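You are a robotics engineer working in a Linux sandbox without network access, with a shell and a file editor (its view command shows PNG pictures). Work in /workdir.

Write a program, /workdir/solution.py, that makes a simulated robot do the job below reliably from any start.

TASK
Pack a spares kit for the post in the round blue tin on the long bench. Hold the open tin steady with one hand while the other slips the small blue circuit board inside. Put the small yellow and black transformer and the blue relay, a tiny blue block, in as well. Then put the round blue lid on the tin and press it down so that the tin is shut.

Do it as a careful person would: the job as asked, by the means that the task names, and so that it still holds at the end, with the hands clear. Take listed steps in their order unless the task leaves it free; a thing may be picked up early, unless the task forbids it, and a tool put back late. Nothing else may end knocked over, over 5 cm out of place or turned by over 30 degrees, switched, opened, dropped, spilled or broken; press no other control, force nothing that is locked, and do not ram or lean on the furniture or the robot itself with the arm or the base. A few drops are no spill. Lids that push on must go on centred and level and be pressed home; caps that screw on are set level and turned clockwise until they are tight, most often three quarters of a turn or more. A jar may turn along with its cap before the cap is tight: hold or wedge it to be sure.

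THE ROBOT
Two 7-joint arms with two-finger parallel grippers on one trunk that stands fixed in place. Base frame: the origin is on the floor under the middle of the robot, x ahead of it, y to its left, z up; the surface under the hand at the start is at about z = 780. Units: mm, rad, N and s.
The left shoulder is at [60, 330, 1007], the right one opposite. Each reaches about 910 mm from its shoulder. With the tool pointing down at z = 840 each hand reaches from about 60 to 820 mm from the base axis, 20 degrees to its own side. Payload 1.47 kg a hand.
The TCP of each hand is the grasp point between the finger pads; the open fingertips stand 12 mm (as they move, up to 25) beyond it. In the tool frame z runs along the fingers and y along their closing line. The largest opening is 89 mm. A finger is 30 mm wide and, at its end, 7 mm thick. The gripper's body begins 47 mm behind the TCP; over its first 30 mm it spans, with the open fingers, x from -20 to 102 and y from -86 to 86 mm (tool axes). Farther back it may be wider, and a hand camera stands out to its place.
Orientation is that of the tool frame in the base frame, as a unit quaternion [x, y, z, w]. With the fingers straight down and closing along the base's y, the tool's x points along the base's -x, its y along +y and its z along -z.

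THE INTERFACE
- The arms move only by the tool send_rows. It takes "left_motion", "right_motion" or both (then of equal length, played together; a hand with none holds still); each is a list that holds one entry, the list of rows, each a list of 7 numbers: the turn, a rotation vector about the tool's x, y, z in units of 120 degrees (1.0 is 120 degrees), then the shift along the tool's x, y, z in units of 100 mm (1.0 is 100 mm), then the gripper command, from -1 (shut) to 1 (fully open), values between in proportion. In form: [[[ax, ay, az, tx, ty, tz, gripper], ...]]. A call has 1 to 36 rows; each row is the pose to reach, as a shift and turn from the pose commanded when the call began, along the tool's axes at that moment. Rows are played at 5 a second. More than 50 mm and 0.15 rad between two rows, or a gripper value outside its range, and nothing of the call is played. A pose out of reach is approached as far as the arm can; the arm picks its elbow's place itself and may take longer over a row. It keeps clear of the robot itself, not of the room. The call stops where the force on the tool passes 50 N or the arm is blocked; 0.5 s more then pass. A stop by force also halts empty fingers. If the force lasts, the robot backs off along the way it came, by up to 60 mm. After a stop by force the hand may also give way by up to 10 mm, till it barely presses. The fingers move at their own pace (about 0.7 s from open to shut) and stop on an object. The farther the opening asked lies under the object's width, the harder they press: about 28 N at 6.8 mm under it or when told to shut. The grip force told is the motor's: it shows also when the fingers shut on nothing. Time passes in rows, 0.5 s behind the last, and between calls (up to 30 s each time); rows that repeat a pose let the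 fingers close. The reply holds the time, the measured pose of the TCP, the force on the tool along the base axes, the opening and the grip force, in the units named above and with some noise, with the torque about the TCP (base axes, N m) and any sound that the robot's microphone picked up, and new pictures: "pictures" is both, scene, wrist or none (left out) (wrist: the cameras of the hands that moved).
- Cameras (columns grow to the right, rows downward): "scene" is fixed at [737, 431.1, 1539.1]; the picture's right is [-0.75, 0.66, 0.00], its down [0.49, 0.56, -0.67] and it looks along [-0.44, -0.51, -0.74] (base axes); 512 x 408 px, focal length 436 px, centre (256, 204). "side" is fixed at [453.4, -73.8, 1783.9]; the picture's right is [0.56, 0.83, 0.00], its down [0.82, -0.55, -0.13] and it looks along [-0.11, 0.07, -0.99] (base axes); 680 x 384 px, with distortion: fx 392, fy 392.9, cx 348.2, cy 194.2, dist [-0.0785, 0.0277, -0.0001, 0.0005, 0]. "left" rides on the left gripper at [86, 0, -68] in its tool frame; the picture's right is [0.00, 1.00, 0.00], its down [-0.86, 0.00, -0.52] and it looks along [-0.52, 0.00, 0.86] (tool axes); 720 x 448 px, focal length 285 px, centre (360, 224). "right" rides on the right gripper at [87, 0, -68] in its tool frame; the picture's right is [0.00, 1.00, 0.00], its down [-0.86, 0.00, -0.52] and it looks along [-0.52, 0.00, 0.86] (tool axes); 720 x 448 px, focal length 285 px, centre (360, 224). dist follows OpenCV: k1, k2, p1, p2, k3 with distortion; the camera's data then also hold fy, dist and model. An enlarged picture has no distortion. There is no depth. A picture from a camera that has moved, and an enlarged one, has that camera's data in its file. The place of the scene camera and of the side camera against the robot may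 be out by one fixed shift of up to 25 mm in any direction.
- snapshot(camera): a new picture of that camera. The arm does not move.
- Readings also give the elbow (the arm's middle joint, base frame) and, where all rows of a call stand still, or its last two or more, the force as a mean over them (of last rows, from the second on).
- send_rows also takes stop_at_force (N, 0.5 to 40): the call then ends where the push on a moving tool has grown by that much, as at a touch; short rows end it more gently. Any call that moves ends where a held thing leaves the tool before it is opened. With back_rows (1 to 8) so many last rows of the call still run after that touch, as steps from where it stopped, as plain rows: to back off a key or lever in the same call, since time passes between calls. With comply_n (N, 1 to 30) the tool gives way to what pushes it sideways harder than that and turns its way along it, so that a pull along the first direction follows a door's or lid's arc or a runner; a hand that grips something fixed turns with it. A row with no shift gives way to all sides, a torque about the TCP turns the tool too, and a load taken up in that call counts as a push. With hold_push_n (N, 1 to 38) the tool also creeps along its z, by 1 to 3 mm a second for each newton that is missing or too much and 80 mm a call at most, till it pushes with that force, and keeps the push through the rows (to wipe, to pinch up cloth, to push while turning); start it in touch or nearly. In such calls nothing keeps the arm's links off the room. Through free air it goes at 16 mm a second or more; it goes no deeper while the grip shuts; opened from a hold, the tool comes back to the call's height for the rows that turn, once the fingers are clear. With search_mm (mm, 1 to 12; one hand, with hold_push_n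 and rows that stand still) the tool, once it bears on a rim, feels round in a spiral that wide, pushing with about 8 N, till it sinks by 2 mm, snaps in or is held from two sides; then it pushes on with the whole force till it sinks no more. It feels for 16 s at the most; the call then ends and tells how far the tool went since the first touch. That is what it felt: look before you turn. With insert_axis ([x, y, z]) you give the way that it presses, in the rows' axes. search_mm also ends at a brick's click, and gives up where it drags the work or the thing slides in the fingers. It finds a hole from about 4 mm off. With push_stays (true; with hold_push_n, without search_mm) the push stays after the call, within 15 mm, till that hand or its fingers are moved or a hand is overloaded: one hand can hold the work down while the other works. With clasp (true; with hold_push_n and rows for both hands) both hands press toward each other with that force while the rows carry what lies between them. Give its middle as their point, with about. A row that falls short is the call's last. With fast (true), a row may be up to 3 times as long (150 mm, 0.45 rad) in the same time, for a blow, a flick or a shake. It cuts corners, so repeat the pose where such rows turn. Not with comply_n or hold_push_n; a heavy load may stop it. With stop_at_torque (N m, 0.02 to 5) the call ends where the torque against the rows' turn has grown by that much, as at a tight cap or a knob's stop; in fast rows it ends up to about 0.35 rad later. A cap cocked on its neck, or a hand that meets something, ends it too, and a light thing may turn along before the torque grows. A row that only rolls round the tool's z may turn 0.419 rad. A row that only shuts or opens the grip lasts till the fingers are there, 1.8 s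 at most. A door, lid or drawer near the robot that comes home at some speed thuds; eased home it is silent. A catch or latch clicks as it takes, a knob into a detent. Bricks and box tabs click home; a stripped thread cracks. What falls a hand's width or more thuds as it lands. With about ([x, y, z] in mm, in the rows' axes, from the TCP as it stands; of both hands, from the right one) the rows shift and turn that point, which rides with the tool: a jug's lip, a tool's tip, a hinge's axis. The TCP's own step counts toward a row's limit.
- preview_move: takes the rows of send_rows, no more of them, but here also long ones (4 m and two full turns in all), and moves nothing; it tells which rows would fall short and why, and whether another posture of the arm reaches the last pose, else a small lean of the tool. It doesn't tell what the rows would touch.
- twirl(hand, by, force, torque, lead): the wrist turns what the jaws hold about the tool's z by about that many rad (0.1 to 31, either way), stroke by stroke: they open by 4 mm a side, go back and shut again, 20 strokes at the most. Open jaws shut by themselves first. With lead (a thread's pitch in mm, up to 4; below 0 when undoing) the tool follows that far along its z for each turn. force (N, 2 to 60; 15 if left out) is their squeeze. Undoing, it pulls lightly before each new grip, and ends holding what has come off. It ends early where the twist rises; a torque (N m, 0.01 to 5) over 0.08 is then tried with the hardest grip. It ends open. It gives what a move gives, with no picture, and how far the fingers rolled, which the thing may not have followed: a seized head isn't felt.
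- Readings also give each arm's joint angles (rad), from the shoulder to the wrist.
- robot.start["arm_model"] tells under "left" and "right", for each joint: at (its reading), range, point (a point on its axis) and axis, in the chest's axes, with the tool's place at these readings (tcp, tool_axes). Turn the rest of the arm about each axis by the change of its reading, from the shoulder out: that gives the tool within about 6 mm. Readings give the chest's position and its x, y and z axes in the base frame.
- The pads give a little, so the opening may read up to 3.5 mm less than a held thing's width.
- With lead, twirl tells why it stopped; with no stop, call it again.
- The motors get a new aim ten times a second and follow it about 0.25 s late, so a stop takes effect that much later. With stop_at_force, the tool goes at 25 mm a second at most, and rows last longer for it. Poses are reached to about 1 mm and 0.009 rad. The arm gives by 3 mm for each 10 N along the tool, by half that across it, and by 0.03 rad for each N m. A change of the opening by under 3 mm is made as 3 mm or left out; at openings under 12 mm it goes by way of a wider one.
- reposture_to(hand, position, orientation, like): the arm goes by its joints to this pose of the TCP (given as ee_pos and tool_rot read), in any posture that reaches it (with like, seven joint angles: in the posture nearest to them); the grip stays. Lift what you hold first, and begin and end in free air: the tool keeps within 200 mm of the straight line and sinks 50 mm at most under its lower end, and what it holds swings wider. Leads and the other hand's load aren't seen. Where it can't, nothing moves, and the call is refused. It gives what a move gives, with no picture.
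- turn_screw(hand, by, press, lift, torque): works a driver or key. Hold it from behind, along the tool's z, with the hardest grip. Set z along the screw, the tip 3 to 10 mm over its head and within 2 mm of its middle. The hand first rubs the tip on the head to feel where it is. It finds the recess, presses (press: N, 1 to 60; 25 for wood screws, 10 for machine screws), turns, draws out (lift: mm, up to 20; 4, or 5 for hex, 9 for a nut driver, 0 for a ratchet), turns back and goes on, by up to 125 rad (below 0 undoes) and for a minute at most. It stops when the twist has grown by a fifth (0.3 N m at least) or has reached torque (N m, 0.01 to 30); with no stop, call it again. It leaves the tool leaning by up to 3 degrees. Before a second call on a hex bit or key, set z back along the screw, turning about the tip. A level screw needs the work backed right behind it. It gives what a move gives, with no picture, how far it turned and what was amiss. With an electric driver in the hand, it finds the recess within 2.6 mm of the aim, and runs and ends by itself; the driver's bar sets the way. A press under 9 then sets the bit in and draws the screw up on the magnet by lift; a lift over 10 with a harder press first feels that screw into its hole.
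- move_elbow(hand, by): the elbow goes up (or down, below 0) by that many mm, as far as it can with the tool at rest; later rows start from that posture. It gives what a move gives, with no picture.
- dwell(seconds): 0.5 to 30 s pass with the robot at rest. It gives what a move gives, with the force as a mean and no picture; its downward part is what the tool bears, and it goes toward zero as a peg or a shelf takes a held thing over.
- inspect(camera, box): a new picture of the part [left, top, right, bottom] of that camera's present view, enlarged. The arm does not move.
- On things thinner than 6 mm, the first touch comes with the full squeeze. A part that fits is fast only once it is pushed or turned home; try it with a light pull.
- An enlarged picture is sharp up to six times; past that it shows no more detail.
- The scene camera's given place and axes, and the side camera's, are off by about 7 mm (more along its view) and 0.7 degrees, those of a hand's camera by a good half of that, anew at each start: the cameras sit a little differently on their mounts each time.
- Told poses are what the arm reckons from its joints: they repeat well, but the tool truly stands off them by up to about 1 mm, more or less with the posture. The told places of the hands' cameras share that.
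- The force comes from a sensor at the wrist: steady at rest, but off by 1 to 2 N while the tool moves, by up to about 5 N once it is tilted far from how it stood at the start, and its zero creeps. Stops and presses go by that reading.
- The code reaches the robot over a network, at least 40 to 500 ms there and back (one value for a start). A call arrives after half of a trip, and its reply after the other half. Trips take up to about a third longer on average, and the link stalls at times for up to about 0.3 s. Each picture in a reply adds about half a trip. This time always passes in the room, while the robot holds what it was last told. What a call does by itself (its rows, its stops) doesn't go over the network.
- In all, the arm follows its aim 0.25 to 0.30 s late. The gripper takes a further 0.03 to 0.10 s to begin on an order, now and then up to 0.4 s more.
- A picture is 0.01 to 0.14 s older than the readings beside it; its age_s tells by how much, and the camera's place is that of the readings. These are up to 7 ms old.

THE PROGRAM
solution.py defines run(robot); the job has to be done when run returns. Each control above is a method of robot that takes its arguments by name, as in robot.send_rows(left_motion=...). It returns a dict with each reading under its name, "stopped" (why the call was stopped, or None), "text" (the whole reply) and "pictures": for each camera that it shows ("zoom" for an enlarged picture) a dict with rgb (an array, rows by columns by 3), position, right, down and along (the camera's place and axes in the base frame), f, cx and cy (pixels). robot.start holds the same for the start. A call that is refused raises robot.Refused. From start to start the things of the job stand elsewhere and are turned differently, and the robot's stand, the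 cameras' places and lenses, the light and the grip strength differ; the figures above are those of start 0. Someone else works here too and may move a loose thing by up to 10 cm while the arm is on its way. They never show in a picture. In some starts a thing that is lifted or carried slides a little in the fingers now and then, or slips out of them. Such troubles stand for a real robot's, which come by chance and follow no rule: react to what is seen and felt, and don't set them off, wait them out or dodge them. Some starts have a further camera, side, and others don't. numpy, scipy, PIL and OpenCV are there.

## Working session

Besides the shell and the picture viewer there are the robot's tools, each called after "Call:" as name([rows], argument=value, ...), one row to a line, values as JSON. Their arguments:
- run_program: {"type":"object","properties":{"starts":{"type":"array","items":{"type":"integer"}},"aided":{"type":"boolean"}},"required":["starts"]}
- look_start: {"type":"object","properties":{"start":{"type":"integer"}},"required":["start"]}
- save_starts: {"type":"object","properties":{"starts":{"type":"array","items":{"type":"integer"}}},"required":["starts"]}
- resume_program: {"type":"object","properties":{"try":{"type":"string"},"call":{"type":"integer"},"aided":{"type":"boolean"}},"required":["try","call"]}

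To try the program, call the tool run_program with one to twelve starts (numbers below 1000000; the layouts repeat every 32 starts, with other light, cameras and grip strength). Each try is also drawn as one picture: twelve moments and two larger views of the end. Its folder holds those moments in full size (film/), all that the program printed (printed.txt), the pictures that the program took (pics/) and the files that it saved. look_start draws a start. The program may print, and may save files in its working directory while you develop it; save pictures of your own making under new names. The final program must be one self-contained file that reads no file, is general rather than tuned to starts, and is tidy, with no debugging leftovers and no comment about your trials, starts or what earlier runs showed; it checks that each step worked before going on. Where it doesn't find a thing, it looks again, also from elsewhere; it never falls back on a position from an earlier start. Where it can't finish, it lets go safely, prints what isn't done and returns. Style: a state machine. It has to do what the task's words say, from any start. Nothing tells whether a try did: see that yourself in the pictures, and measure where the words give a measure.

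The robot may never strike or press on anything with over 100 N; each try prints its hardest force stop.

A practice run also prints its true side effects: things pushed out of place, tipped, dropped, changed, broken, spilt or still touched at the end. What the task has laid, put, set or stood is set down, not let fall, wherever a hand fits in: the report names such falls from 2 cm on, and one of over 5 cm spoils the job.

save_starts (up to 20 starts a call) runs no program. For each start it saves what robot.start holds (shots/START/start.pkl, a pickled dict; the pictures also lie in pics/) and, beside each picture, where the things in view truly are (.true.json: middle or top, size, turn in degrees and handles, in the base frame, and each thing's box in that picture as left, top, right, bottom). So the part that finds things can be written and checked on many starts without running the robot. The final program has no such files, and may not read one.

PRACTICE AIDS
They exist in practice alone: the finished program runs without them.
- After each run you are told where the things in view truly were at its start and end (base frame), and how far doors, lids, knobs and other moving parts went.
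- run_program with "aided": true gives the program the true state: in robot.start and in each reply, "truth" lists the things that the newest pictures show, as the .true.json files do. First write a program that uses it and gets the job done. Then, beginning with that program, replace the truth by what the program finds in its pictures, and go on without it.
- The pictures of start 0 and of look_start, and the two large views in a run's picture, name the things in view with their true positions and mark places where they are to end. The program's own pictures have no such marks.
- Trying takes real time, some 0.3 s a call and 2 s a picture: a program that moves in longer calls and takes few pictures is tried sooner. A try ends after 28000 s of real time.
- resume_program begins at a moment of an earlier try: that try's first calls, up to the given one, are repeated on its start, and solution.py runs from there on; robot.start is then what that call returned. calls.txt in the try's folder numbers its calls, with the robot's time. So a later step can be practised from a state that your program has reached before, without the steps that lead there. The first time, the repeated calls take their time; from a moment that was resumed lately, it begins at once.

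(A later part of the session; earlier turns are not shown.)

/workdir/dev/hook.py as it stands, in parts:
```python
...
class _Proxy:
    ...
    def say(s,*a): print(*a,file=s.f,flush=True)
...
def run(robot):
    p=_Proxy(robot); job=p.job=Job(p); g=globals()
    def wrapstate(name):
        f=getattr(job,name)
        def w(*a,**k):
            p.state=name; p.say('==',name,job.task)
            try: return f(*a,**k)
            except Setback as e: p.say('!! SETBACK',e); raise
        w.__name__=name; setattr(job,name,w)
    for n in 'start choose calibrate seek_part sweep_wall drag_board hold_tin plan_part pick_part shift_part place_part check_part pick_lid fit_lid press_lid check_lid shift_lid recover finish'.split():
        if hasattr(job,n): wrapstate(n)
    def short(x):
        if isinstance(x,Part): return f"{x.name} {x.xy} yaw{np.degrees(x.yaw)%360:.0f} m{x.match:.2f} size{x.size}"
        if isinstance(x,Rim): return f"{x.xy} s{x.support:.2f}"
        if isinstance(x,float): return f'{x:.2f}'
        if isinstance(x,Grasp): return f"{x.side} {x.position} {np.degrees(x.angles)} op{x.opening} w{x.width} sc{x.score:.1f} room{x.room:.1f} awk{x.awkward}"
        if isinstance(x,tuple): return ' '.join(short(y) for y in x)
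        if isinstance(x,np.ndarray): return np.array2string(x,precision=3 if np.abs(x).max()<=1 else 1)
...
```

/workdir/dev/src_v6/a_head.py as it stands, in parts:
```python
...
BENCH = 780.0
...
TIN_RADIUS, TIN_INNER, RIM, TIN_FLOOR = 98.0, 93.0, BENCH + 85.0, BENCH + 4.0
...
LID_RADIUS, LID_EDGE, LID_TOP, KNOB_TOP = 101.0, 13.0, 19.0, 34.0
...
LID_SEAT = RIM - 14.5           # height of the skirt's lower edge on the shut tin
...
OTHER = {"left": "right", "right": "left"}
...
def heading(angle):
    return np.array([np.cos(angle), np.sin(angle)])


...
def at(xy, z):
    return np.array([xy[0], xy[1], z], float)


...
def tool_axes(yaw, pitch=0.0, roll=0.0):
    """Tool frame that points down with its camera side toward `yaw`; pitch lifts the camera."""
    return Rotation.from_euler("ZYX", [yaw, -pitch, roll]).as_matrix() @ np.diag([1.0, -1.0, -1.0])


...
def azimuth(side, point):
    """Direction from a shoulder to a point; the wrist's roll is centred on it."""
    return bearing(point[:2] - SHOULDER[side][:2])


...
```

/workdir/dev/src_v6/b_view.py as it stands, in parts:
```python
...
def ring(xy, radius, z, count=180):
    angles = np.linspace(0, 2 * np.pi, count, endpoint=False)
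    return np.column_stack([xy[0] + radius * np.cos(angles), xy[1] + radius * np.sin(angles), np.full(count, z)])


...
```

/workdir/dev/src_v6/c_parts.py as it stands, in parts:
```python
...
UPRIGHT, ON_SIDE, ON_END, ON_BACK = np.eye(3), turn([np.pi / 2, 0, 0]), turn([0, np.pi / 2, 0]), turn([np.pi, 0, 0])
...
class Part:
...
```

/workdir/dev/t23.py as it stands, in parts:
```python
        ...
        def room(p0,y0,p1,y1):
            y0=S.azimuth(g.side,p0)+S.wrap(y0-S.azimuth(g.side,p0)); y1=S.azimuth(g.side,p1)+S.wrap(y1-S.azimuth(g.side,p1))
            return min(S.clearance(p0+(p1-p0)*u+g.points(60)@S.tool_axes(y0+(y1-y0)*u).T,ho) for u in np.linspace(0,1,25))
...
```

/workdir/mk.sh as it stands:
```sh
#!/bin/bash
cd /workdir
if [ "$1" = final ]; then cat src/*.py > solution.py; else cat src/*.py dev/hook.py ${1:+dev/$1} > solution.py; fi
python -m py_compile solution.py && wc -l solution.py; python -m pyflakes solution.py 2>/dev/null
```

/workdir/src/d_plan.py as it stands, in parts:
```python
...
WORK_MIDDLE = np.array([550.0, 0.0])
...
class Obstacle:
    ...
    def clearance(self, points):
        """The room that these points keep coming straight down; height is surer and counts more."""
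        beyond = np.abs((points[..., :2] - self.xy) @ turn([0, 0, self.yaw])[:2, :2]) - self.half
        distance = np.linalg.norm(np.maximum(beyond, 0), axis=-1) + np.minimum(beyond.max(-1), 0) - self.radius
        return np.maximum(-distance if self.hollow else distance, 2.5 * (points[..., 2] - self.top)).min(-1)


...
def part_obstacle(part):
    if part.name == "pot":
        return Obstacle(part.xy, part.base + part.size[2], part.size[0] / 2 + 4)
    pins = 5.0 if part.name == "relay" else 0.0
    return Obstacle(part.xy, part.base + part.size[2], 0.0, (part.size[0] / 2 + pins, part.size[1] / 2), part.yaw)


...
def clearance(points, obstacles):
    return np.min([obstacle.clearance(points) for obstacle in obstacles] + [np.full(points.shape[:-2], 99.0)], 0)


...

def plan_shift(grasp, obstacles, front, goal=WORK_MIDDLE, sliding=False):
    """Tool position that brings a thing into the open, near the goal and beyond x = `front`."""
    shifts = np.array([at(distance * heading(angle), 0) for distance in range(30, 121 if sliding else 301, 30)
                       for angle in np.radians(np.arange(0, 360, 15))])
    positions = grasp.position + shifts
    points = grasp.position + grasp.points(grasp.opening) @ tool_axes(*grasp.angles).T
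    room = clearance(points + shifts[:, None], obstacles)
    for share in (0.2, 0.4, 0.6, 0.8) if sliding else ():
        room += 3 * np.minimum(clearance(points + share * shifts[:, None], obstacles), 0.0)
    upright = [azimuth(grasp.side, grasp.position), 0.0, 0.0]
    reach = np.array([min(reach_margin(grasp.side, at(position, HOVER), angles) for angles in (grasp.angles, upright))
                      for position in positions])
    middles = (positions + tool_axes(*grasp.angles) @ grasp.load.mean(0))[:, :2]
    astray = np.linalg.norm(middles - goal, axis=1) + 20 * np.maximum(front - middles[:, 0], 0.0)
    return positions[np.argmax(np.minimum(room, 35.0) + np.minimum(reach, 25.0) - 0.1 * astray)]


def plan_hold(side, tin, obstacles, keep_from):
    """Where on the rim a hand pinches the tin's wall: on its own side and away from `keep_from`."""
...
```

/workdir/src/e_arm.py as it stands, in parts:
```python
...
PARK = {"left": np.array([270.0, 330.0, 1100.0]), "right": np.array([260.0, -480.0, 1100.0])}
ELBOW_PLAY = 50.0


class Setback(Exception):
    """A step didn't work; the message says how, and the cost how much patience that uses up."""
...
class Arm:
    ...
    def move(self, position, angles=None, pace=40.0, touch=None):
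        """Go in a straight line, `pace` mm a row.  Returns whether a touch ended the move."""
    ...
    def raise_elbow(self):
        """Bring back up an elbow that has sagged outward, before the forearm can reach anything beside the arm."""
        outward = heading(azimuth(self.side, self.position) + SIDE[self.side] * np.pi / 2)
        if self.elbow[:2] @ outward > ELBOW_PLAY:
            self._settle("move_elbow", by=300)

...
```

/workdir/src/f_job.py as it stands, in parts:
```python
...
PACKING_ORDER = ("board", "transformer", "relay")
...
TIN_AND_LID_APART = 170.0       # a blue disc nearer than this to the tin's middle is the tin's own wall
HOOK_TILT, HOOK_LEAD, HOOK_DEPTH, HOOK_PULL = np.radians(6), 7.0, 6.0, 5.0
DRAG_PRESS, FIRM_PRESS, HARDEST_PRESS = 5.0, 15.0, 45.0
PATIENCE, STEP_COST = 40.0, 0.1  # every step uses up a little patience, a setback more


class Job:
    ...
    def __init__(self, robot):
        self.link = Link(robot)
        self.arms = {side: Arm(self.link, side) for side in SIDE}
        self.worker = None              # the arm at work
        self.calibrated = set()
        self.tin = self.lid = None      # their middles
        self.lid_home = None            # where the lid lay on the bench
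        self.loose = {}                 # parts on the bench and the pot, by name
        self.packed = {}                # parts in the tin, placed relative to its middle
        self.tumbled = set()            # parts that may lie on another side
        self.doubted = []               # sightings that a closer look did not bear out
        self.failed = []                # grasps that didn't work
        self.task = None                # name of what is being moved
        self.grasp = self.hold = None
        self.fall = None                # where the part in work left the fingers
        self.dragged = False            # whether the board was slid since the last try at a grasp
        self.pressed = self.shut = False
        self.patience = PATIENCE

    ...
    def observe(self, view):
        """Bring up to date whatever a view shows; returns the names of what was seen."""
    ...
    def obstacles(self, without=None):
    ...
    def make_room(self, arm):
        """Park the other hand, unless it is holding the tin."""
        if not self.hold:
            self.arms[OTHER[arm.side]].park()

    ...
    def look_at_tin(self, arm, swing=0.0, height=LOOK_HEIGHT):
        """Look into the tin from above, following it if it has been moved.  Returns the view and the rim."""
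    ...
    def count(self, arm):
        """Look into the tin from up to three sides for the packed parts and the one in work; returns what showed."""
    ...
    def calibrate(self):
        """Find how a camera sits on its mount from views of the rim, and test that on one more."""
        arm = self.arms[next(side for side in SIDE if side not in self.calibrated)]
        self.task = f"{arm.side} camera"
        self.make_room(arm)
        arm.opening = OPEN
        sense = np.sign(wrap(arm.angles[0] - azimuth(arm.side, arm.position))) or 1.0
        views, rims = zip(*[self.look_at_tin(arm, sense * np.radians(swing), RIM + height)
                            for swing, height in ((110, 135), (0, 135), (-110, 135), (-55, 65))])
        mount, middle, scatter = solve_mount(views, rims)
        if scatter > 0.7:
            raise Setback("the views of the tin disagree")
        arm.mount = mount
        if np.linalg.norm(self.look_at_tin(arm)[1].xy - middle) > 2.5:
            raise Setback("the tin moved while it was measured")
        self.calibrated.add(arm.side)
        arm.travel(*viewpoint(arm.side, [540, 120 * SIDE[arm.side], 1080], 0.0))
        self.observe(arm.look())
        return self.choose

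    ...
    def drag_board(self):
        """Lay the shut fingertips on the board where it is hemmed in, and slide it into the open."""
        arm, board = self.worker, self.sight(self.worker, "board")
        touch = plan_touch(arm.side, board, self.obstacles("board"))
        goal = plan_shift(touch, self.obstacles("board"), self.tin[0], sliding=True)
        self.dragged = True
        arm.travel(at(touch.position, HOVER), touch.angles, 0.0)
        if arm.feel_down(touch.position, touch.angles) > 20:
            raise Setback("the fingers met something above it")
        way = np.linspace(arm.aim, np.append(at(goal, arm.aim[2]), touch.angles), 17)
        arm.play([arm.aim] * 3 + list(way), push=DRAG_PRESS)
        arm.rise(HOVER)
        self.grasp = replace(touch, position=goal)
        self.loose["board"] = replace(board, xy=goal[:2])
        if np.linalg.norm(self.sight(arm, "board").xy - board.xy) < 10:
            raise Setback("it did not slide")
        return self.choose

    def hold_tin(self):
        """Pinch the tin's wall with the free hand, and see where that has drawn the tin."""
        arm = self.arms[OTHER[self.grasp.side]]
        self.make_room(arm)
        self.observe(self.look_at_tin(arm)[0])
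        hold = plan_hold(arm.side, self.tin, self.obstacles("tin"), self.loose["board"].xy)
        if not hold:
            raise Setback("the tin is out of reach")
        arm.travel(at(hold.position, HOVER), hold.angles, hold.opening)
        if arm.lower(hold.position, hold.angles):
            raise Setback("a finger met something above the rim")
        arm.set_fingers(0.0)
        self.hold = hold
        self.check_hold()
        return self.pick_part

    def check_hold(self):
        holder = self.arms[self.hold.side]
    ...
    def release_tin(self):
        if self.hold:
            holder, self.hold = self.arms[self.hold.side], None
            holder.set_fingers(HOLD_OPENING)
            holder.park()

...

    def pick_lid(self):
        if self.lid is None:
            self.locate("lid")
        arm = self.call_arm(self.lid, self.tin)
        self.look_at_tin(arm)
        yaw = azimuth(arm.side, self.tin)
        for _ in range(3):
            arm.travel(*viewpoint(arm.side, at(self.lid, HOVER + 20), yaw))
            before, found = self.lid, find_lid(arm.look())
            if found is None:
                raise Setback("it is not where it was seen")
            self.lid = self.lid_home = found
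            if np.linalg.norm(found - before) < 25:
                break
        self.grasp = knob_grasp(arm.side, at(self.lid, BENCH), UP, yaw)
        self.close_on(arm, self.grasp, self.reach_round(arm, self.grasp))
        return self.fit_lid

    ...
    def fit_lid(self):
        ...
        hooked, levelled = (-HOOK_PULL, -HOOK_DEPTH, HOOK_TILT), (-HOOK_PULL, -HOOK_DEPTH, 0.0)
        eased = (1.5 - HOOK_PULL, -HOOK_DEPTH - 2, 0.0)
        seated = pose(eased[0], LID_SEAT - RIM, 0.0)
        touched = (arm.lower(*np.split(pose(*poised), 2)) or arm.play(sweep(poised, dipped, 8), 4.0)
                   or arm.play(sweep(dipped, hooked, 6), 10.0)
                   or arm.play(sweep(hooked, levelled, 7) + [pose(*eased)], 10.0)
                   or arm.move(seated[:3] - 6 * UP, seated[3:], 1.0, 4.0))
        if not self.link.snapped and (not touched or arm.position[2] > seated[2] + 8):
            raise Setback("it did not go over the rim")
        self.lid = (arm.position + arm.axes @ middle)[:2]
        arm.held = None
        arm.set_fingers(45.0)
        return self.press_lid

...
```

Call:
run_program(starts=[40000,40001,40002,40003,40004,40005,40006,40007,40008,40009,40010,40011])

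```text
start 40000: the program ran to its end; ended at 276 s after 151 calls; force stops 0; side effects: none; picture: runs/041_start40000/film.png
truly, at the start (base frame, mm): timing board middle [650.0, 22.0, 786.0], turned 148.0 degrees; biscuit tin middle [357.0, -101.0, 822.0], turned 85.0 degrees; transformer middle [542.0, 3.0, 795.0], turned -137.0 degrees; relay middle [531.0, -249.0, 790.0], turned -113.0 degrees; yellow pot middle [400.0, -340.0, 830.0], turned 180.0 degrees; lid middle [400.0, 150.0, 797.0], turned 180.0 degrees
truly, at the end (base frame, mm): timing board middle [372.0, -73.0, 790.0], turned -106.0 degrees; biscuit tin middle [360.0, -101.0, 822.0], turned 86.0 degrees; transformer middle [341.0, -148.0, 799.0], turned -113.0 degrees; relay middle [312.0, -89.0, 794.0], turned 167.0 degrees; yellow pot middle [400.0, -340.0, 830.0], turned 180.0 degrees; power board middle [540.0, -630.0, 813.0], turned -87.0 degrees
The kit is packed and the tin is shut.

start 40001: the program ran to its end; ended at 298 s after 164 calls; force stops 0; side effects: none; picture: runs/041_start40001/film.png
truly, at the start (base frame, mm): timing board middle [617.0, 31.0, 786.0], turned 169.0 degrees; biscuit tin middle [335.0, -46.0, 822.0], turned 106.0 degrees; transformer middle [640.0, 122.0, 795.0], turned 173.0 degrees; relay middle [539.0, -128.0, 790.0], turned 33.0 degrees; yellow pot middle [400.0, -240.0, 830.0], turned -180.0 degrees; lid middle [400.0, 250.0, 797.0], turned -180.0 degrees
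truly, at the end (base frame, mm): timing board middle [355.0, -19.0, 790.0], turned -113.0 degrees; biscuit tin middle [344.0, -45.0, 822.0], turned 103.0 degrees; transformer middle [325.0, -93.0, 799.0], turned -113.0 degrees; relay middle [300.0, -23.0, 794.0], turned -24.0 degrees; yellow pot middle [400.0, -240.0, 830.0], turned -180.0 degrees; power board middle [540.0, -530.0, 813.0], turned -87.0 degrees; timing board middle [430.0, -710.0, 806.0], turned -85.0 degrees; lid middle [344.0, -46.0, 869.0], turned 180.0 degrees
fit_lid (lid): it slipped out of the fingers
The kit is packed and the tin is shut.

start 40002: the program ran to its end; ended at 301 s after 171 calls; force stops 0; side effects: none; picture: runs/041_start40002/film.png
truly, at the start (base frame, mm): timing board middle [623.0, -138.0, 786.0], turned 19.0 degrees; biscuit tin middle [413.0, -146.0, 822.0], turned 5.0 degrees; transformer middle [644.0, 76.0, 795.0], turned -68.0 degrees; relay middle [588.0, -28.0, 790.0], turned -41.0 degrees; yellow pot middle [400.0, -340.0, 830.0], turned 180.0 degrees; lid middle [400.0, 150.0, 797.0], turned 180.0 degrees
truly, at the end (base frame, mm): timing board middle [423.0, -171.0, 790.0], turned -73.0 degrees; biscuit tin middle [416.0, -141.0, 822.0], turned 6.0 degrees; transformer middle [400.0, -93.0, 799.0], turned -74.0 degrees; relay middle [469.0, -125.0, 794.0], turned 16.0 degrees; yellow pot middle [400.0, -340.0, 830.0], turned 180.0 degrees; power board middle [540.0, -630.0, 813.0], turned -87.0 degrees; lid middle [416.0, -141.0, 868.0], turned -179.0 degrees
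fit_lid (lid): it slipped out of the fingers
The kit is packed and the tin is shut.

start 40003: the program ran to its end; ended at 296 s after 153 calls; force stops 0; side effects: none; picture: runs/041_start40003/film.png
truly, at the start (base frame, mm): timing board middle [539.0, -86.0, 786.0], turned -28.0 degrees; biscuit tin middle [302.0, -85.0, 822.0], turned 114.0 degrees; transformer middle [517.0, 124.0, 795.0], turned 93.0 degrees; relay middle [596.0, -188.0, 790.0], turned 107.0 degrees; lid middle [350.0, 200.0, 797.0], turned -180.0 degrees; yellow pot middle [350.0, -290.0, 830.0], turned -180.0 degrees
truly, at the end (base frame, mm): timing board middle [307.0, -57.0, 790.0], turned 80.0 degrees; biscuit tin middle [303.0, -83.0, 822.0], turned 117.0 degrees; transformer middle [295.0, -136.0, 799.0], turned -100.0 degrees; relay middle [252.0, -69.0, 794.0], turned 166.0 degrees; yellow pot middle [350.0, -290.0, 830.0], turned -180.0 degrees; power board middle [490.0, -580.0, 813.0], turned -87.0 degrees; timing board middle [380.0, -760.0, 806.0], turned -85.0 degrees
The kit is packed and the tin is shut.

start 40004: the program ran to its end; ended at 333 s after 162 calls; force stops 0; side effects: none; picture: runs/041_start40004/film.png
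truly, at the start (base frame, mm): timing board middle [522.0, -58.0, 786.0], turned -56.0 degrees; biscuit tin middle [333.0, -97.0, 822.0], turned 3.0 degrees; transformer middle [617.0, -37.0, 795.0], turned 106.0 degrees; relay middle [596.0, -163.0, 790.0], turned 149.0 degrees; yellow pot middle [400.0, -340.0, 830.0], turned 180.0 degrees; lid middle [400.0, 150.0, 797.0], turned 180.0 degrees
truly, at the end (base frame, mm): timing board middle [347.0, -70.0, 790.0], turned 73.0 degrees; biscuit tin middle [338.0, -97.0, 822.0], turned 2.0 degrees; transformer middle [323.0, -148.0, 799.0], turned -107.0 degrees; relay middle [287.0, -78.0, 794.0], turned 160.0 degrees; yellow pot middle [400.0, -340.0, 830.0], turned 180.0 degrees; power board middle [540.0, -630.0, 813.0], turned -87.0 degrees
The kit is packed and the tin is shut.

start 40005: the program ran to its end; ended at 406 s after 215 calls; force stops 0; side effects: none; picture: runs/041_start40005/film.png
truly, at the start (base frame, mm): timing board middle [635.0, 102.0, 786.0], turned 168.0 degrees; biscuit tin middle [350.0, -111.0, 822.0], turned 112.0 degrees; transformer middle [542.0, 64.0, 795.0], turned 70.0 degrees; relay middle [530.0, -196.0, 790.0], turned -79.0 degrees; yellow pot middle [400.0, -290.0, 830.0], turned 180.0 degrees; lid middle [400.0, 200.0, 797.0], turned 180.0 degrees
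truly, at the end (base frame, mm): timing board middle [356.0, -82.0, 790.0], turned 72.0 degrees; biscuit tin middle [345.0, -111.0, 822.0], turned 118.0 degrees; transformer middle [325.0, -158.0, 799.0], turned 68.0 degrees; relay middle [290.0, -109.0, 794.0], turned 178.0 degrees; yellow pot middle [400.0, -290.0, 830.0], turned 180.0 degrees; power board middle [540.0, -580.0, 813.0], turned -87.0 degrees; timing board middle [430.0, -760.0, 806.0], turned -85.0 degrees; lid middle [344.0, -111.0, 869.0], turned -179.0 degrees
place_part (board): it slipped out of the fingers
fit_lid (lid): it slipped out of the fingers
The kit is packed and the tin is shut.

start 40006: the program ran to its end; ended at 267 s after 150 calls; force stops 0; side effects: none; picture: runs/041_start40006/film.png
truly, at the start (base frame, mm): timing board middle [560.0, -98.0, 786.0], turned 148.0 degrees; biscuit tin middle [339.0, -166.0, 822.0], turned 9.0 degrees; transformer middle [636.0, 28.0, 795.0], turned 73.0 degrees; relay middle [481.0, -182.0, 790.0], turned 120.0 degrees; yellow pot middle [400.0, -340.0, 830.0], turned 180.0 degrees; lid middle [400.0, 150.0, 797.0], turned 180.0 degrees
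truly, at the end (base frame, mm): timing board middle [351.0, -138.0, 790.0], turned -111.0 degrees; biscuit tin middle [340.0, -166.0, 822.0], turned 11.0 degrees; transformer middle [314.0, -210.0, 799.0], turned 61.0 degrees; relay middle [380.0, -201.0, 794.0], turned -129.0 degrees; yellow pot middle [400.0, -340.0, 830.0], turned 180.0 degrees; lid middle [340.0, -166.0, 869.0], turned -180.0 degrees; power board middle [540.0, -630.0, 813.0], turned -87.0 degrees
The kit is packed and the tin is shut.

start 40007: the program ran to its end; ended at 395 s after 188 calls; force stops 0; side effects: none; picture: runs/041_start40007/film.png
truly, at the start (base frame, mm): timing board middle [625.0, -47.0, 786.0], turned -174.0 degrees; biscuit tin middle [403.0, -30.0, 822.0], turned -141.0 degrees; transformer middle [686.0, 96.0, 795.0], turned -2.0 degrees; relay middle [648.0, 17.0, 790.0], turned -30.0 degrees; lid middle [450.0, 250.0, 797.0], turned 180.0 degrees; yellow pot middle [450.0, -240.0, 830.0], turned 180.0 degrees
truly, at the end (base frame, mm): timing board middle [409.0, -56.0, 790.0], turned 91.0 degrees; biscuit tin middle [409.0, -26.0, 822.0], turned -140.0 degrees; transformer middle [414.0, 23.0, 799.0], turned 83.0 degrees; relay middle [464.0, -23.0, 794.0], turned 4.0 degrees; yellow pot middle [450.0, -240.0, 830.0], turned 180.0 degrees; timing board middle [480.0, -710.0, 806.0], turned -85.0 degrees; lid middle [409.0, -26.0, 869.0], turned 180.0 degrees; power board middle [590.0, -530.0, 813.0], turned -87.0 degrees
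The kit is packed and the tin is shut.

start 40008: the program ran to its end; ended at 329 s after 157 calls; force stops 0; side effects: none; picture: runs/041_start40008/film.png
truly, at the start (base frame, mm): timing board middle [668.0, 33.0, 786.0], turned 120.0 degrees; biscuit tin middle [481.0, -78.0, 822.0], turned 4.0 degrees; transformer middle [559.0, 92.0, 795.0], turned -141.0 degrees; relay middle [682.0, -137.0, 790.0], turned -47.0 degrees; lid middle [450.0, 250.0, 797.0], turned 180.0 degrees; yellow pot middle [450.0, -240.0, 830.0], turned 180.0 degrees
truly, at the end (base frame, mm): timing board middle [479.0, -51.0, 790.0], turned -85.0 degrees; biscuit tin middle [480.0, -80.0, 822.0], turned 6.0 degrees; transformer middle [481.0, -131.0, 799.0], turned -90.0 degrees; relay middle [433.0, -89.0, 794.0], turned 10.0 degrees; yellow pot middle [450.0, -240.0, 830.0], turned 180.0 degrees; power board middle [590.0, -530.0, 813.0], turned -87.0 degrees
The kit is packed and the tin is shut.

start 40009: the program ran to its end; ended at 366 s after 199 calls; force stops 0; side effects: none; picture: runs/041_start40009/film.png
truly, at the start (base frame, mm): timing board middle [622.0, 91.0, 786.0], turned 46.0 degrees; biscuit tin middle [353.0, -37.0, 822.0], turned 10.0 degrees; transformer middle [642.0, -115.0, 795.0], turned 53.0 degrees; relay middle [578.0, -202.0, 790.0], turned 139.0 degrees; yellow pot middle [400.0, -240.0, 830.0], turned 180.0 degrees; lid middle [400.0, 250.0, 797.0], turned 180.0 degrees
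truly, at the end (base frame, mm): timing board middle [362.0, -10.0, 790.0], turned 78.0 degrees; biscuit tin middle [355.0, -39.0, 822.0], turned 12.0 degrees; transformer middle [340.0, -89.0, 799.0], turned 75.0 degrees; relay middle [308.0, -44.0, 792.0], turned 5.0 degrees; yellow pot middle [400.0, -240.0, 830.0], turned 180.0 degrees; power board middle [540.0, -530.0, 813.0], turned -87.0 degrees; timing board middle [430.0, -710.0, 806.0], turned -85.0 degrees; lid middle [354.0, -40.0, 869.0], turned 180.0 degrees
place_part (board): it slipped out of the fingers
place_part (relay): it slipped out of the fingers
The kit is packed and the tin is shut.

start 40010: the program ran to its end; ended at 276 s after 152 calls; force stops 0; side effects: none; picture: runs/041_start40010/film.png
truly, at the start (base frame, mm): timing board middle [548.0, 128.0, 786.0], turned -87.0 degrees; biscuit tin middle [420.0, -113.0, 822.0], turned -85.0 degrees; transformer middle [638.0, 114.0, 795.0], turned 134.0 degrees; relay middle [554.0, -236.0, 790.0], turned 63.0 degrees; lid middle [400.0, 200.0, 797.0], turned 180.0 degrees; yellow pot middle [400.0, -290.0, 830.0], turned 180.0 degrees
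truly, at the end (base frame, mm): timing board middle [445.0, -89.0, 790.0], turned 60.0 degrees; biscuit tin middle [428.0, -114.0, 822.0], turned -87.0 degrees; transformer middle [401.0, -161.0, 799.0], turned -121.0 degrees; relay middle [383.0, -97.0, 794.0], turned -20.0 degrees; yellow pot middle [400.0, -290.0, 830.0], turned 180.0 degrees; power board middle [540.0, -580.0, 813.0], turned -87.0 degrees; timing board middle [430.0, -760.0, 806.0], turned -85.0 degrees
The kit is packed and the tin is shut.

start 40011: the program ran to its end; ended at 1026 s after 516 calls; force stops 0; side effects: none; picture: runs/041_start40011/film.png
truly, at the start (base frame, mm): timing board middle [604.0, -41.0, 786.0], turned -142.0 degrees; biscuit tin middle [377.0, -146.0, 822.0], turned -112.0 degrees; transformer middle [643.0, 93.0, 795.0], turned 90.0 degrees; relay middle [574.0, -165.0, 790.0], turned 124.0 degrees; yellow pot middle [400.0, -340.0, 830.0], turned 180.0 degrees; lid middle [400.0, 150.0, 797.0], turned 180.0 degrees
truly, at the end (base frame, mm): timing board middle [370.0, -173.0, 790.0], turned 69.0 degrees; biscuit tin middle [362.0, -202.0, 822.0], turned -112.0 degrees; transformer middle [346.0, -250.0, 799.0], turned -110.0 degrees; relay middle [410.0, -216.0, 794.0], turned 163.0 degrees; lid middle [397.0, 158.0, 797.0], turned -179.0 degrees
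hold_tin (board): the tin's wall is not between the fingers
fit_lid (lid): it did not go over the rim
fit_lid (lid): it did not go over the rim
fit_lid (lid): it did not go over the rim
fit_lid (lid): it did not go over the rim
fit_lid (lid): it did not go over the rim
fit_lid (lid): it did not go over the rim
fit_lid (lid): it did not go over the rim
fit_lid (lid): it did not go over the rim
fit_lid (lid): it did not go over the rim
fit_lid (lid): it did not go over the rim
fit_lid (lid): it did not go over the rim
fit_lid (lid): it did not go over the rim
pick_lid (lid): the right arm fell short
recover (lid): the right arm fell short
recover (lid): the right arm fell short
recover (lid): the right arm fell short
recover (lid): the right arm fell short
recover (lid): the right arm fell short
recover (lid): the right arm fell short
recover (lid): the right arm fell short
recover (lid): the right arm fell short
recover (lid): the right arm fell short
recover (lid): the right arm fell short
recover (lid): the right arm fell short
recover (lid): the right arm fell short
recover (lid): the right arm fell short
recover (lid): the right arm fell short
recover (lid): the right arm fell short
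recover (lid): the right arm fell short
finish (lid): the right arm fell short
finish (lid): the right arm fell short
finish (lid): the right arm fell short
finish (lid): the right arm fell short
finish (lid): the right arm fell short
finish (lid): the right arm fell short
finish (lid): the right arm fell short
finish (lid): the right arm fell short
finish (lid): the right arm fell short
finish (lid): the right arm fell short
finish (lid): the right arm fell short
finish (lid): the right arm fell short
finish (lid): the right arm fell short
finish (lid): the right arm fell short
finish (lid): the right arm fell short
finish (lid): the right arm fell short
finish (lid): the right arm fell short
finish (lid): the right arm fell short
Not done: the tin is not shut.
```

View /workdir/runs/041_start40011/film.png

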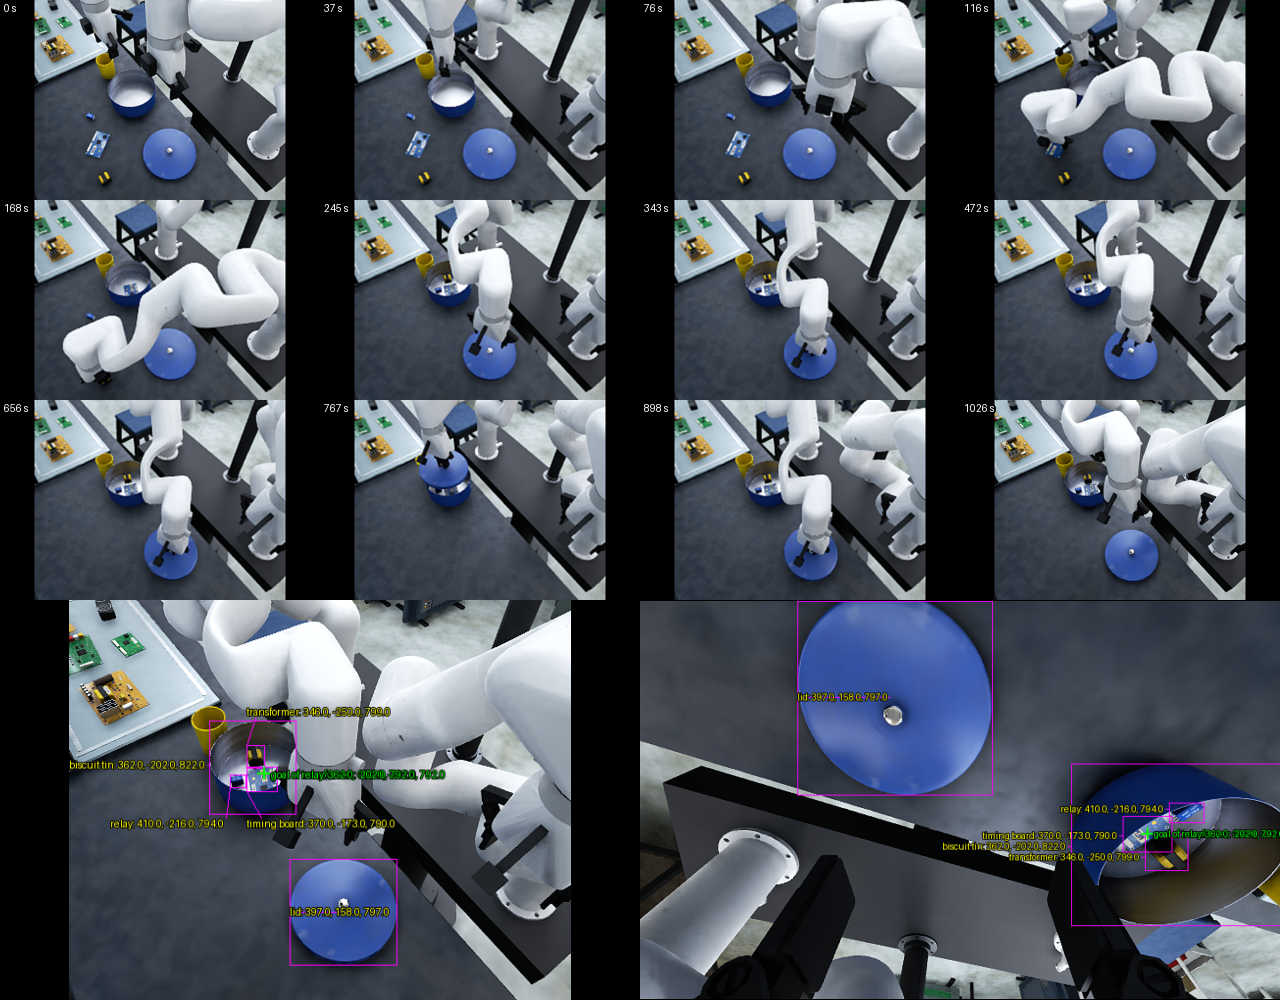

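```bash
cd /workdir && ls runs/041_start40011 runs/041_start40011/pics | head -150 | tr '\n' ' '; echo; sed -n 120,200p runs/041_start40011/calls.txt | tr '\n' ';'; cat dev/pics.py
```

```text
runs/041_start40011: calls.txt film film.png pics printed.txt solution.py  runs/041_start40011/pics: 000_left.json 000_left.png 000_right.json 000_right.png 000_scene.json 000_scene.png 000_side.json 000_side.png 001_left.json 001_left.png 002_right.json 002_right.png 009_left.json 009_left.png 011_left.json 011_left.png 014_left.json 014_left.png 016_left.json 016_left.png 019_left.json 019_left.png 021_left.json 021_left.png 027_right.json 027_right.png 029_right.json 029_right.png 032_right.json 032_right.png 034_right.json 034_right.png 037_right.json 037_right.png 039_right.json 039_right.png 041_right.json 041_right.png 058_left.json 058_left.png 063_right.json 063_right.png 070_right.json 070_right.png 073_left.json 073_left.png 080_left.json 080_left.png 085_right.json 085_right.png 105_left.json 105_left.png 108_left.json 108_left.png 112_left.json 112_left.png 117_left.json 117_left.png 127_left.json 127_left.png 133_right.json 133_right.png 138_right.json 138_right.png 142_right.json 142_right.png 151_right.json 151_right.png 153_right.json 153_right.png 157_right.json 157_right.png 165_right.json 165_right.png 183_left.json 183_left.png 185_left.json 185_left.png 189_right.json 189_right.png 192_right.json 192_right.png 199_right.json 199_right.png 215_left.json 215_left.png 218_left.json 218_left.png 221_right.json 221_right.png 225_right.json 225_right.png 232_right.json 232_right.png 248_left.json 248_left.png 251_left.json 251_left.png 254_right.json 254_right.png 257_right.json 257_right.png 264_right.json 264_right.png 280_left.json 280_left.png 282_left.json 282_left.png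 285_right.json 285_right.png 290_right.json 290_right.png 296_right.json 296_right.png 313_left.json 313_left.png 315_left.json 315_left.png 319_right.json 319_right.png 322_right.json 322_right.png 328_right.json 328_right.png 344_left.json 344_left.png 346_left.json 346_left.png 350_right.json 350_right.png 353_right.json 353_right.png 360_right.json 360_right.png 376_left.json 376_left.png 378_left.json 378_left.png 381_right.json 381_right.png 384_right.json 
120 238.0 s send_rows;121 239.9 s send_rows;122 240.1 s snapshot;123 241.8 s send_rows;124 242.0 s snapshot;125 244.6 s send_rows;126 245.7 s move_elbow;127 245.8 s snapshot;128 247.4 s send_rows;129 248.5 s move_elbow;130 253.0 s send_rows;131 254.9 s send_rows;132 257.0 s send_rows;133 260.1 s send_rows;134 260.2 s snapshot;135 262.0 s send_rows;136 264.4 s send_rows;137 265.5 s send_rows;138 268.8 s send_rows;139 269.7 s send_rows;140 274.4 s send_rows;141 275.9 s send_rows;142 279.0 s send_rows;143 280.5 s send_rows;144 282.1 s send_rows;145 283.6 s send_rows;146 288.5 s send_rows;147 289.8 s move_elbow;148 291.6 s send_rows;149 294.2 s send_rows;150 294.5 s snapshot;151 299.1 s send_rows;152 299.2 s snapshot;153 304.0 s send_rows;154 307.3 s send_rows;155 307.4 s snapshot;156 310.2 s send_rows;157 311.4 s move_elbow;158 311.5 s snapshot;159 313.8 s send_rows;160 318.3 s send_rows;161 320.0 s send_rows;162 322.1 s send_rows;163 325.1 s send_rows;164 325.3 s snapshot;165 327.1 s send_rows;166 329.5 s send_rows;167 330.6 s send_rows;168 333.9 s send_rows;169 338.6 s send_rows;170 340.0 s send_rows;171 343.2 s send_rows;172 344.7 s send_rows;173 346.4 s send_rows;174 348.1 s send_rows;175 352.3 s send_rows;176 353.8 s move_elbow;177 354.7 s send_rows;178 356.7 s send_rows;179 356.9 s snapshot;180 361.4 s send_rows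;181 361.6 s snapshot;182 365.4 s send_rows;183 368.6 s send_rows;184 368.8 s snapshot;185 371.6 s send_rows;186 372.8 s move_elbow;187 374.5 s send_rows;188 374.6 s snapshot;189 376.2 s send_rows;190 380.7 s send_rows;191 382.4 s send_rows;192 384.4 s send_rows;193 387.7 s send_rows;194 387.8 s snapshot;195 389.6 s send_rows;196 392.1 s send_rows;197 393.2 s send_rows;198 396.5 s send_rows;199 401.2 s send_rows;200 402.7 s send_rows;import sys,glob,json
from PIL import Image, ImageDraw
items=sys.argv[2:]; run=sys.argv[1]; W,H=540,336
sheet=Image.new('RGB',(3*W,((len(items)+2)//3)*H))
for i,it in enumerate(items):
    s,k=it.split(':'); fs=sorted(glob.glob(f'/workdir/runs/{run}_start{s}/pics/*.png'))
    fs=[f for f in fs if not f.split('/')[-1].startswith('000')]; f=fs[int(k)]
    j=json.load(open(f[:-3]+'json')); im=Image.open(f).convert('RGB').resize((W,H),Image.LANCZOS)
    ImageDraw.Draw(im).text((4,4),f"{s}:{k} {f.split('/')[-1]} {[round(x) for x in j['position']]}",fill=(255,255,0))
    sheet.paste(im,((i%3)*W,(i//3)*H))
sheet.save('/workdir/v/a.png')
```

```bash
cd /workdir && cat > dev/k6.py <<'EOF'

def EXTRA(job,p):
    for n in PACKING_ORDER: job.packed[n]=Part(n,np.zeros(2),0.0,TIN_FLOOR,UPRIGHT)
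    for a in job.arms.values():
        def mk(a):
            f=a.park
            def w():
                f(); p.say('       PARKED',a.side,a.elbow,np.array2string(np.array(a.joints),precision=2))
            a.park=w
        mk(a)
EOF
./mk.sh k6.py; sed -n 110,124p runs/041_start40011/calls.txt | tr '\n' ';'
```

```text
1668 solution.py
110 215.7 s snapshot;111 217.6 s send_rows;112 219.6 s send_rows;113 222.5 s send_rows;114 222.7 s snapshot;115 225.6 s send_rows;116 230.2 s send_rows;117 231.7 s send_rows;118 234.2 s send_rows;119 236.1 s send_rows;120 238.0 s send_rows;121 239.9 s send_rows;122 240.1 s snapshot;123 241.8 s send_rows;124 242.0 s snapshot;
```

Call:
resume_program(try="041_start40011", call=122, aided=true)

```text
start 40011: the program ran to its end; ended at 1040 s after 393 calls; force stops 0; side effects: none; picture: runs/042_start40011/film.png
truly, at the start (base frame, mm): timing board middle [604.0, -41.0, 786.0], turned -142.0 degrees; biscuit tin middle [377.0, -146.0, 822.0], turned -112.0 degrees; transformer middle [643.0, 93.0, 795.0], turned 90.0 degrees; relay middle [574.0, -165.0, 790.0], turned 124.0 degrees; yellow pot middle [400.0, -340.0, 830.0], turned 180.0 degrees; lid middle [400.0, 150.0, 797.0], turned 180.0 degrees
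truly, at the end (base frame, mm): timing board middle [371.0, -168.0, 790.0], turned 69.0 degrees; biscuit tin middle [362.0, -196.0, 822.0], turned -113.0 degrees; transformer middle [346.0, -245.0, 799.0], turned -111.0 degrees; relay middle [410.0, -211.0, 794.0], turned 163.0 degrees; yellow pot middle [400.0, -342.0, 830.0], turned -179.0 degrees; lid middle [363.0, -197.0, 869.0], turned -179.0 degrees; power board middle [540.0, -630.0, 813.0], turned -87.0 degrees
fit_lid (lid): it did not go over the rim
fit_lid (lid): it did not go over the rim
fit_lid (lid): it did not go over the rim
fit_lid (lid): it did not go over the rim
fit_lid (lid): it did not go over the rim
fit_lid (lid): it did not go over the rim
fit_lid (lid): it did not go over the rim
fit_lid (lid): it did not go over the rim
fit_lid (lid): it did not go over the rim
fit_lid (lid): it did not go over the rim
fit_lid (lid): it did not go over the rim
The kit is packed and the tin is shut.
```

```bash
cd /workdir && f=runs/042_start40011/dbg.txt; grep -n -A22 -m1 "== pick_lid" $f | grep -v truth | cut -c1-200;  grep -B1 "SETBACK" $f | cut -c1-150 | grep -v -e "^--" -e SETBACK; grep PARKED $f | uniq | cut -c1-150; grep "find_part pot" $f | awk '{print $3,$4,$5,$6,$7}' | sort | uniq -c | sort -rn | head -30
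```

```text
78:== pick_lid lid
79-       PARKED left [-193.    53.1  221. ] [ 0.24 -0.91 -0.12  2.35 -0.1   1.7   0.15]
80- 35 297.6 send_ r n6 fNone p[ 361.9 -202.7  969.7] a[22.6  0.2  0.1] F[-0.1 -0.4  0. ] g89.0   
81- 36 297.6 snaps r n0 fNone p[ 361.9 -202.7  969.7] a[22.6  0.2  0.1] F[-0.1 -0.4  0. ] g89.0   
83-       find_tin [ 361.4 -201.3] s1.00
84- 37 301.1 send_ r n9 fNone p[394.1 150.9 940.6] a[23. -0.  0.] F[-0.1  0.1  0. ] g89.0   
85- 38 302.3 move_ r n0 fNone p[394.3 150.6 940.6] a[23.1 -0.   0. ] F[ 0.3 -0.3  0.2] g89.0 ('ELBOW', array([0.5, 0.5, 0.5]), [193.2, -219.8, 1249.2])  
86- 39 302.3 snaps r n0 fNone p[394.3 150.6 940.6] a[23.1 -0.   0. ] F[ 0.3 -0.3  0.2] g89.0   
88-       find_lid [397.4 149.9]
89- 40 304.2 send_ r n1 fNone p[396.8 150.6 918.9] a[23.1 -0.   0. ] F[ 0.2 -0.1  0. ] g49.6   
90- 41 308.7 send_ r n19 f4.0 p[397.2 150.4 826.4] a[23.1 -0.   0. ] F[0.1 0.1 0.1] g49.6   
91- 42 310.6 send_ r n3 fNone p[397.2 150.3 826.5] a[23.1 -0.   0. ] F[ 0.2 -0.1  0.2] g20.8   
92-== fit_lid lid
93- 43 312.6 send_ r n7 fNone p[397.1 149.9 951.9] a[23.1 -0.1  0. ] F[ 0.1 -0.1 -1.3] g20.8   
94- 44 315.7 send_ r n12 fNone p[ 362.3 -201.1  951.3] a[23.1 -0.   0. ] F[ 0.2  0.  -1.1] g20.8   
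95- 45 315.7 snaps r n0 fNone p[ 362.3 -201.1  951.3] a[23.1 -0.   0. ] F[ 0.2  0.  -1.1] g20.8   
97-       lid_in_hand [ 0.7 -0.3 44.7] [-0.004  0.007 -1.   ]
98- 46 317.7 send_ r n5 f4.0 p[ 367.4 -212.4  934.7] a[23.2 -0.2  5.2] F[0.  0.2 0.3] g20.8   
99- 47 320.1 send_ r n8 f4.0 p[ 366.2 -212.5  917.1] a[23.3 -0.1  5.4] F[0.1 0.  0.5] g20.5   stopped in row 8 (right hand): the force on the tool changed by as much as was asked; the commanded pose n
100-!! SETBACK it did not go over the rim
 47 320.1 send_ r n8 f4.0 p[ 366.2 -212.5  917.1] a[23.3 -0.1  5.4] F[0.1 0.  0.5] g20.5   stopped in row 8 (right hand): the force on the tool change
 74 377.4 send_ r n8 f4.0 p[ 366.  -212.9  917.1] a[23.5 -0.2  5.7] F[0.  0.3 0.2] g20.8   stopped in row 8 (right hand): the force on the tool change
102 437.6 send_ r n8 f4.0 p[ 366.7 -212.2  917.4] a[23.  -0.5  6. ] F[0.2 0.4 1. ] g20.5   stopped in row 8 (right hand): the force on the tool change
130 497.2 send_ r n8 f4.0 p[ 366.7 -212.8  917. ] a[23.5 -0.2  5.1] F[0.1 0.1 1.1] g20.8   stopped in row 8 (right hand): the force on the tool change
160 561.2 send_ r n8 f4.0 p[ 366.5 -212.2  917.2] a[23.1 -0.2  5.5] F[0.2 0.5 0.6] g20.8   stopped in row 8 (right hand): the force on the tool change
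190 623.6 send_ r n8 f4.0 p[ 366.3 -212.5  917. ] a[23.1 -0.2  5.3] F[0.1 0.2 0.6] g20.8   stopped in row 8 (right hand): the force on the tool change
219 687.5 send_ r n8 f4.0 p[ 367.6 -212.1  917.5] a[23.3 -0.1  5.5] F[-0.2  0.3  0.8] g20.8   stopped in row 8 (right hand): the force on the tool cha
249 750.5 send_ r n8 f4.0 p[ 366.5 -212.   917. ] a[23.2 -0.4  5.4] F[0.1 0.4 0.5] g20.8   stopped in row 8 (right hand): the force on the tool change
279 815.4 send_ r n8 f4.0 p[ 366.8 -213.1  917.3] a[23.4 -0.3  6.1] F[0.  0.3 1.3] g20.5   stopped in row 8 (right hand): the force on the tool change
308 876.3 send_ r n8 f4.0 p[ 365.5 -213.3  917. ] a[23.1 -0.3  5.8] F[0.2 0.5 1. ] g20.8   stopped in row 8 (right hand): the force on the tool change
337 937.6 send_ r n8 f4.0 p[ 365.5 -213.4  916.9] a[23.1 -0.2  5.7] F[ 0.6  0.4 -0.7] g20.8   stopped in row 8 (right hand): the force on the tool cha
       PARKED right [-159.9   55.1  245.1] [-0.38 -0.78 -0.15  2.29 -0.11  1.62 -0.49]
       PARKED left [-193.    53.1  221. ] [ 0.24 -0.91 -0.12  2.35 -0.1   1.7   0.15]
       PARKED right [-168.8   30.9  243. ] [-0.25 -0.79 -0.23  2.28 -0.16  1.64 -0.43]
       PARKED left [-196.    -8.   222.8] [-0.04 -0.9   0.02  2.35  0.02  1.69 -0.02]
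       PARKED right [-172.1   27.   241.9] [-0.23 -0.79 -0.24  2.29 -0.17  1.64 -0.41]
       PARKED left [-191.   -65.2  219. ] [-0.29 -0.92  0.15  2.35  0.12  1.7  -0.18]
       PARKED right [-157.    61.9  245.1] [-0.42 -0.78 -0.14  2.29 -0.1   1.62 -0.53]
       PARKED left [-176.  -113.9  211. ] [-0.51 -0.95  0.26  2.35  0.21  1.73 -0.33]
       PARKED right [-176.1   21.9  238.9] [-0.2  -0.81 -0.26  2.29 -0.18  1.64 -0.39]
       PARKED left [-157.  -154.   200.1] [-0.7  -1.    0.34  2.34  0.28  1.77 -0.45]
       PARKED right [-161.8   50.   245. ] [-0.35 -0.78 -0.17  2.29 -0.12  1.62 -0.48]
       PARKED left [-136.8 -183.9  190.1] [-0.84 -1.04  0.39  2.33  0.35  1.81 -0.55]
       PARKED right [-138.1   91.9  247.1] [-0.6  -0.77 -0.04  2.29 -0.02  1.61 -0.62]
       PARKED left [-112. -214.  175.] [-1.   -1.1   0.44  2.33  0.41  1.86 -0.67]
       PARKED right [-171.9   29.   240.9] [-0.24 -0.8  -0.24  2.29 -0.17  1.64 -0.41]
       PARKED left [ -81.9 -237.9  158.1] [-1.15 -1.17  0.47  2.31  0.46  1.92 -0.78]
       PARKED right [-153.    66.   245.7] [-0.44 -0.77 -0.12  2.29 -0.08  1.62 -0.53]
       PARKED left [ -46.1 -258.8  138.9] [-1.3  -1.24  0.5   2.3   0.52  1.99 -0.89]
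       PARKED right [-164.2   47.   243.9] [-0.34 -0.78 -0.18  2.29 -0.13  1.63 -0.47]
       PARKED left [  -1.1 -275.   115.1] [-1.48 -1.33  0.5   2.28  0.57  2.08 -1.04]
       PARKED right [-152.1   66.   246.9] [-0.45 -0.77 -0.11  2.29 -0.08  1.62 -0.54]
       PARKED left [  57. -279.   86.] [-1.69 -1.44  0.49  2.25  0.62  2.2  -1.22]
       PARKED right [-145.9   80.9  247. ] [-0.53 -0.77 -0.07  2.29 -0.05  1.62 -0.58]
       PARKED left [ 130.9 -261.9   50. ] [-1.96 -1.56  0.43  2.22  0.65  2.37 -1.45]
       PARKED right [-170.9   30.9  240.8] [-0.25 -0.8  -0.23  2.29 -0.17  1.64 -0.42]
      1 [ 400.9 -343.8] yaw30 m0.69
      1 [ 398.8 -342.5] yaw12 m0.62
      1 [ 395.9 -339.4] yaw356 m0.37
```

```bash
cd /workdir && cp -r src dev/src_v7 && python - <<'EOF'
def sub(p,a,b):
    s=open(p).read(); assert s.count(a)==1,(p,a,s.count(a)); open(p,'w').write(s.replace(a,b))
e='src/e_arm.py'
sub(e,"ELBOW_PLAY = 50.0\n","ELBOW_PLAY = (-120.0, 50.0)     # how far the elbow may sag inward and outward\n")
sub(e,'''        """Bring back up an elbow that has sagged outward, before the forearm can reach anything beside the arm."""
''','''        """Bring back up an elbow that has sagged to one side, before it can reach the other arm or the room."""
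''')
sub(e,"        if self.elbow[:2] @ outward > ELBOW_PLAY:\n","        if not ELBOW_PLAY[0] < self.elbow[:2] @ outward < ELBOW_PLAY[1]:\n")
d='src/d_plan.py'
sub(d,'''def plan_shift(grasp, obstacles, front, goal=WORK_MIDDLE, sliding=False):
    """Tool position that brings a thing into the open, near the goal and beyond x = `front`."""
    shifts = np.array([at(distance * heading(angle), 0) for distance in range(30, 121 if sliding else 301, 30)
''','''def plan_shift(grasp, obstacles, front, goal=WORK_MIDDLE, farthest=300, sliding=False):
    """Tool position that brings a thing into the open, near the goal and beyond x = `front`."""
    shifts = np.array([at(distance * heading(angle), 0) for distance in range(30, farthest + 1, 30)
''')
f='src/f_job.py'
sub(f,'self.tin[0], sliding=True)','self.tin[0], farthest=120, sliding=True)')
sub(f,'''HOOK_TILT, HOOK_LEAD, HOOK_DEPTH, HOOK_PULL = np.radians(6), 7.0, 6.0, 5.0
''','''HOOK_TILT, HOOK_LEAD, HOOK_DEPTH, HOOK_PULL = np.radians(6), 7.0, 6.0, 5.0
HOOK_SWINGS = (0.0, 1.3, -1.3)  # after a miss the lid is hooked on from another side
LID_ROOM = 12.0                 # what the lid needs beside it to go on
''')
sub(f,'''        self.pressed = self.shut = False
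''','''        self.lid_misses = 0
        self.pressed = self.shut = False
''')
sub(f,'''    def hold_tin(self):
        """Pinch the tin's wall with the free hand, and see where that has drawn the tin."""
        arm = self.arms[OTHER[self.grasp.side]]
        self.make_room(arm)
        self.observe(self.look_at_tin(arm)[0])
        hold = plan_hold(arm.side, self.tin, self.obstacles("tin"), self.loose["board"].xy)
''','''    def hold_tin(self):
        self.pinch_wall(self.arms[OTHER[self.grasp.side]], "board")
        return self.pick_part

    def pinch_wall(self, arm, neighbour):
        """Pinch the tin's wall away from a neighbour, and see where that has drawn the tin."""
        self.make_room(arm)
        self.observe(self.look_at_tin(arm)[0])
        hold = plan_hold(arm.side, self.tin, self.obstacles("tin"), self.loose[neighbour].xy)
''')
sub(f,'''        self.check_hold()
        return self.pick_part

    def check_hold''','''        self.check_hold()

    def check_hold''')
sub(f,'''        self.look_at_tin(arm)
        yaw = azimuth(arm.side, self.tin)
''','''        if self.lid_room(arm) < LID_ROOM:
            return self.slide_tin
        yaw = azimuth(arm.side, self.tin) + HOOK_SWINGS[self.lid_misses % len(HOOK_SWINGS)]
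''')
sub(f,'''    def pick_lid(self):
''','''    def lid_room(self, arm):
        """Look how much room the pot, which is taller than the tin, leaves for the lid."""
        self.observe(self.look_at_tin(arm)[0])
        return clearance(ring(self.tin, LID_RADIUS, LID_SEAT), [part_obstacle(part) for part in self.loose.values()])

    def slide_tin(self):
        """Draw the tin by its wall a little way from the pot."""
        arm = self.worker
        self.pinch_wall(arm, "pot")
        self.hold.load = (ring(self.tin, LID_RADIUS, BENCH, 36) - self.hold.position) @ tool_axes(*self.hold.angles)
        goal = plan_shift(self.hold, self.obstacles("tin"), self.tin[0], self.tin, farthest=30, sliding=True)
        arm.move(goal, pace=4.0, touch=12.0)
        self.release_tin()
        if self.lid_room(arm) < LID_ROOM:
            raise Setback("the tin is still too near the pot")
        return self.pick_lid

    def pick_lid(self):
''')
sub(f,'''            raise Setback("it did not go over the rim")
''','''            self.lid_misses += 1
            raise Setback("it did not go over the rim")
''')
EOF
sed -i 's/ shift_lid recover finish/ shift_lid slide_tin recover finish/' dev/hook.py; ./mk.sh k6.py
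```

```text
1692 solution.py
```

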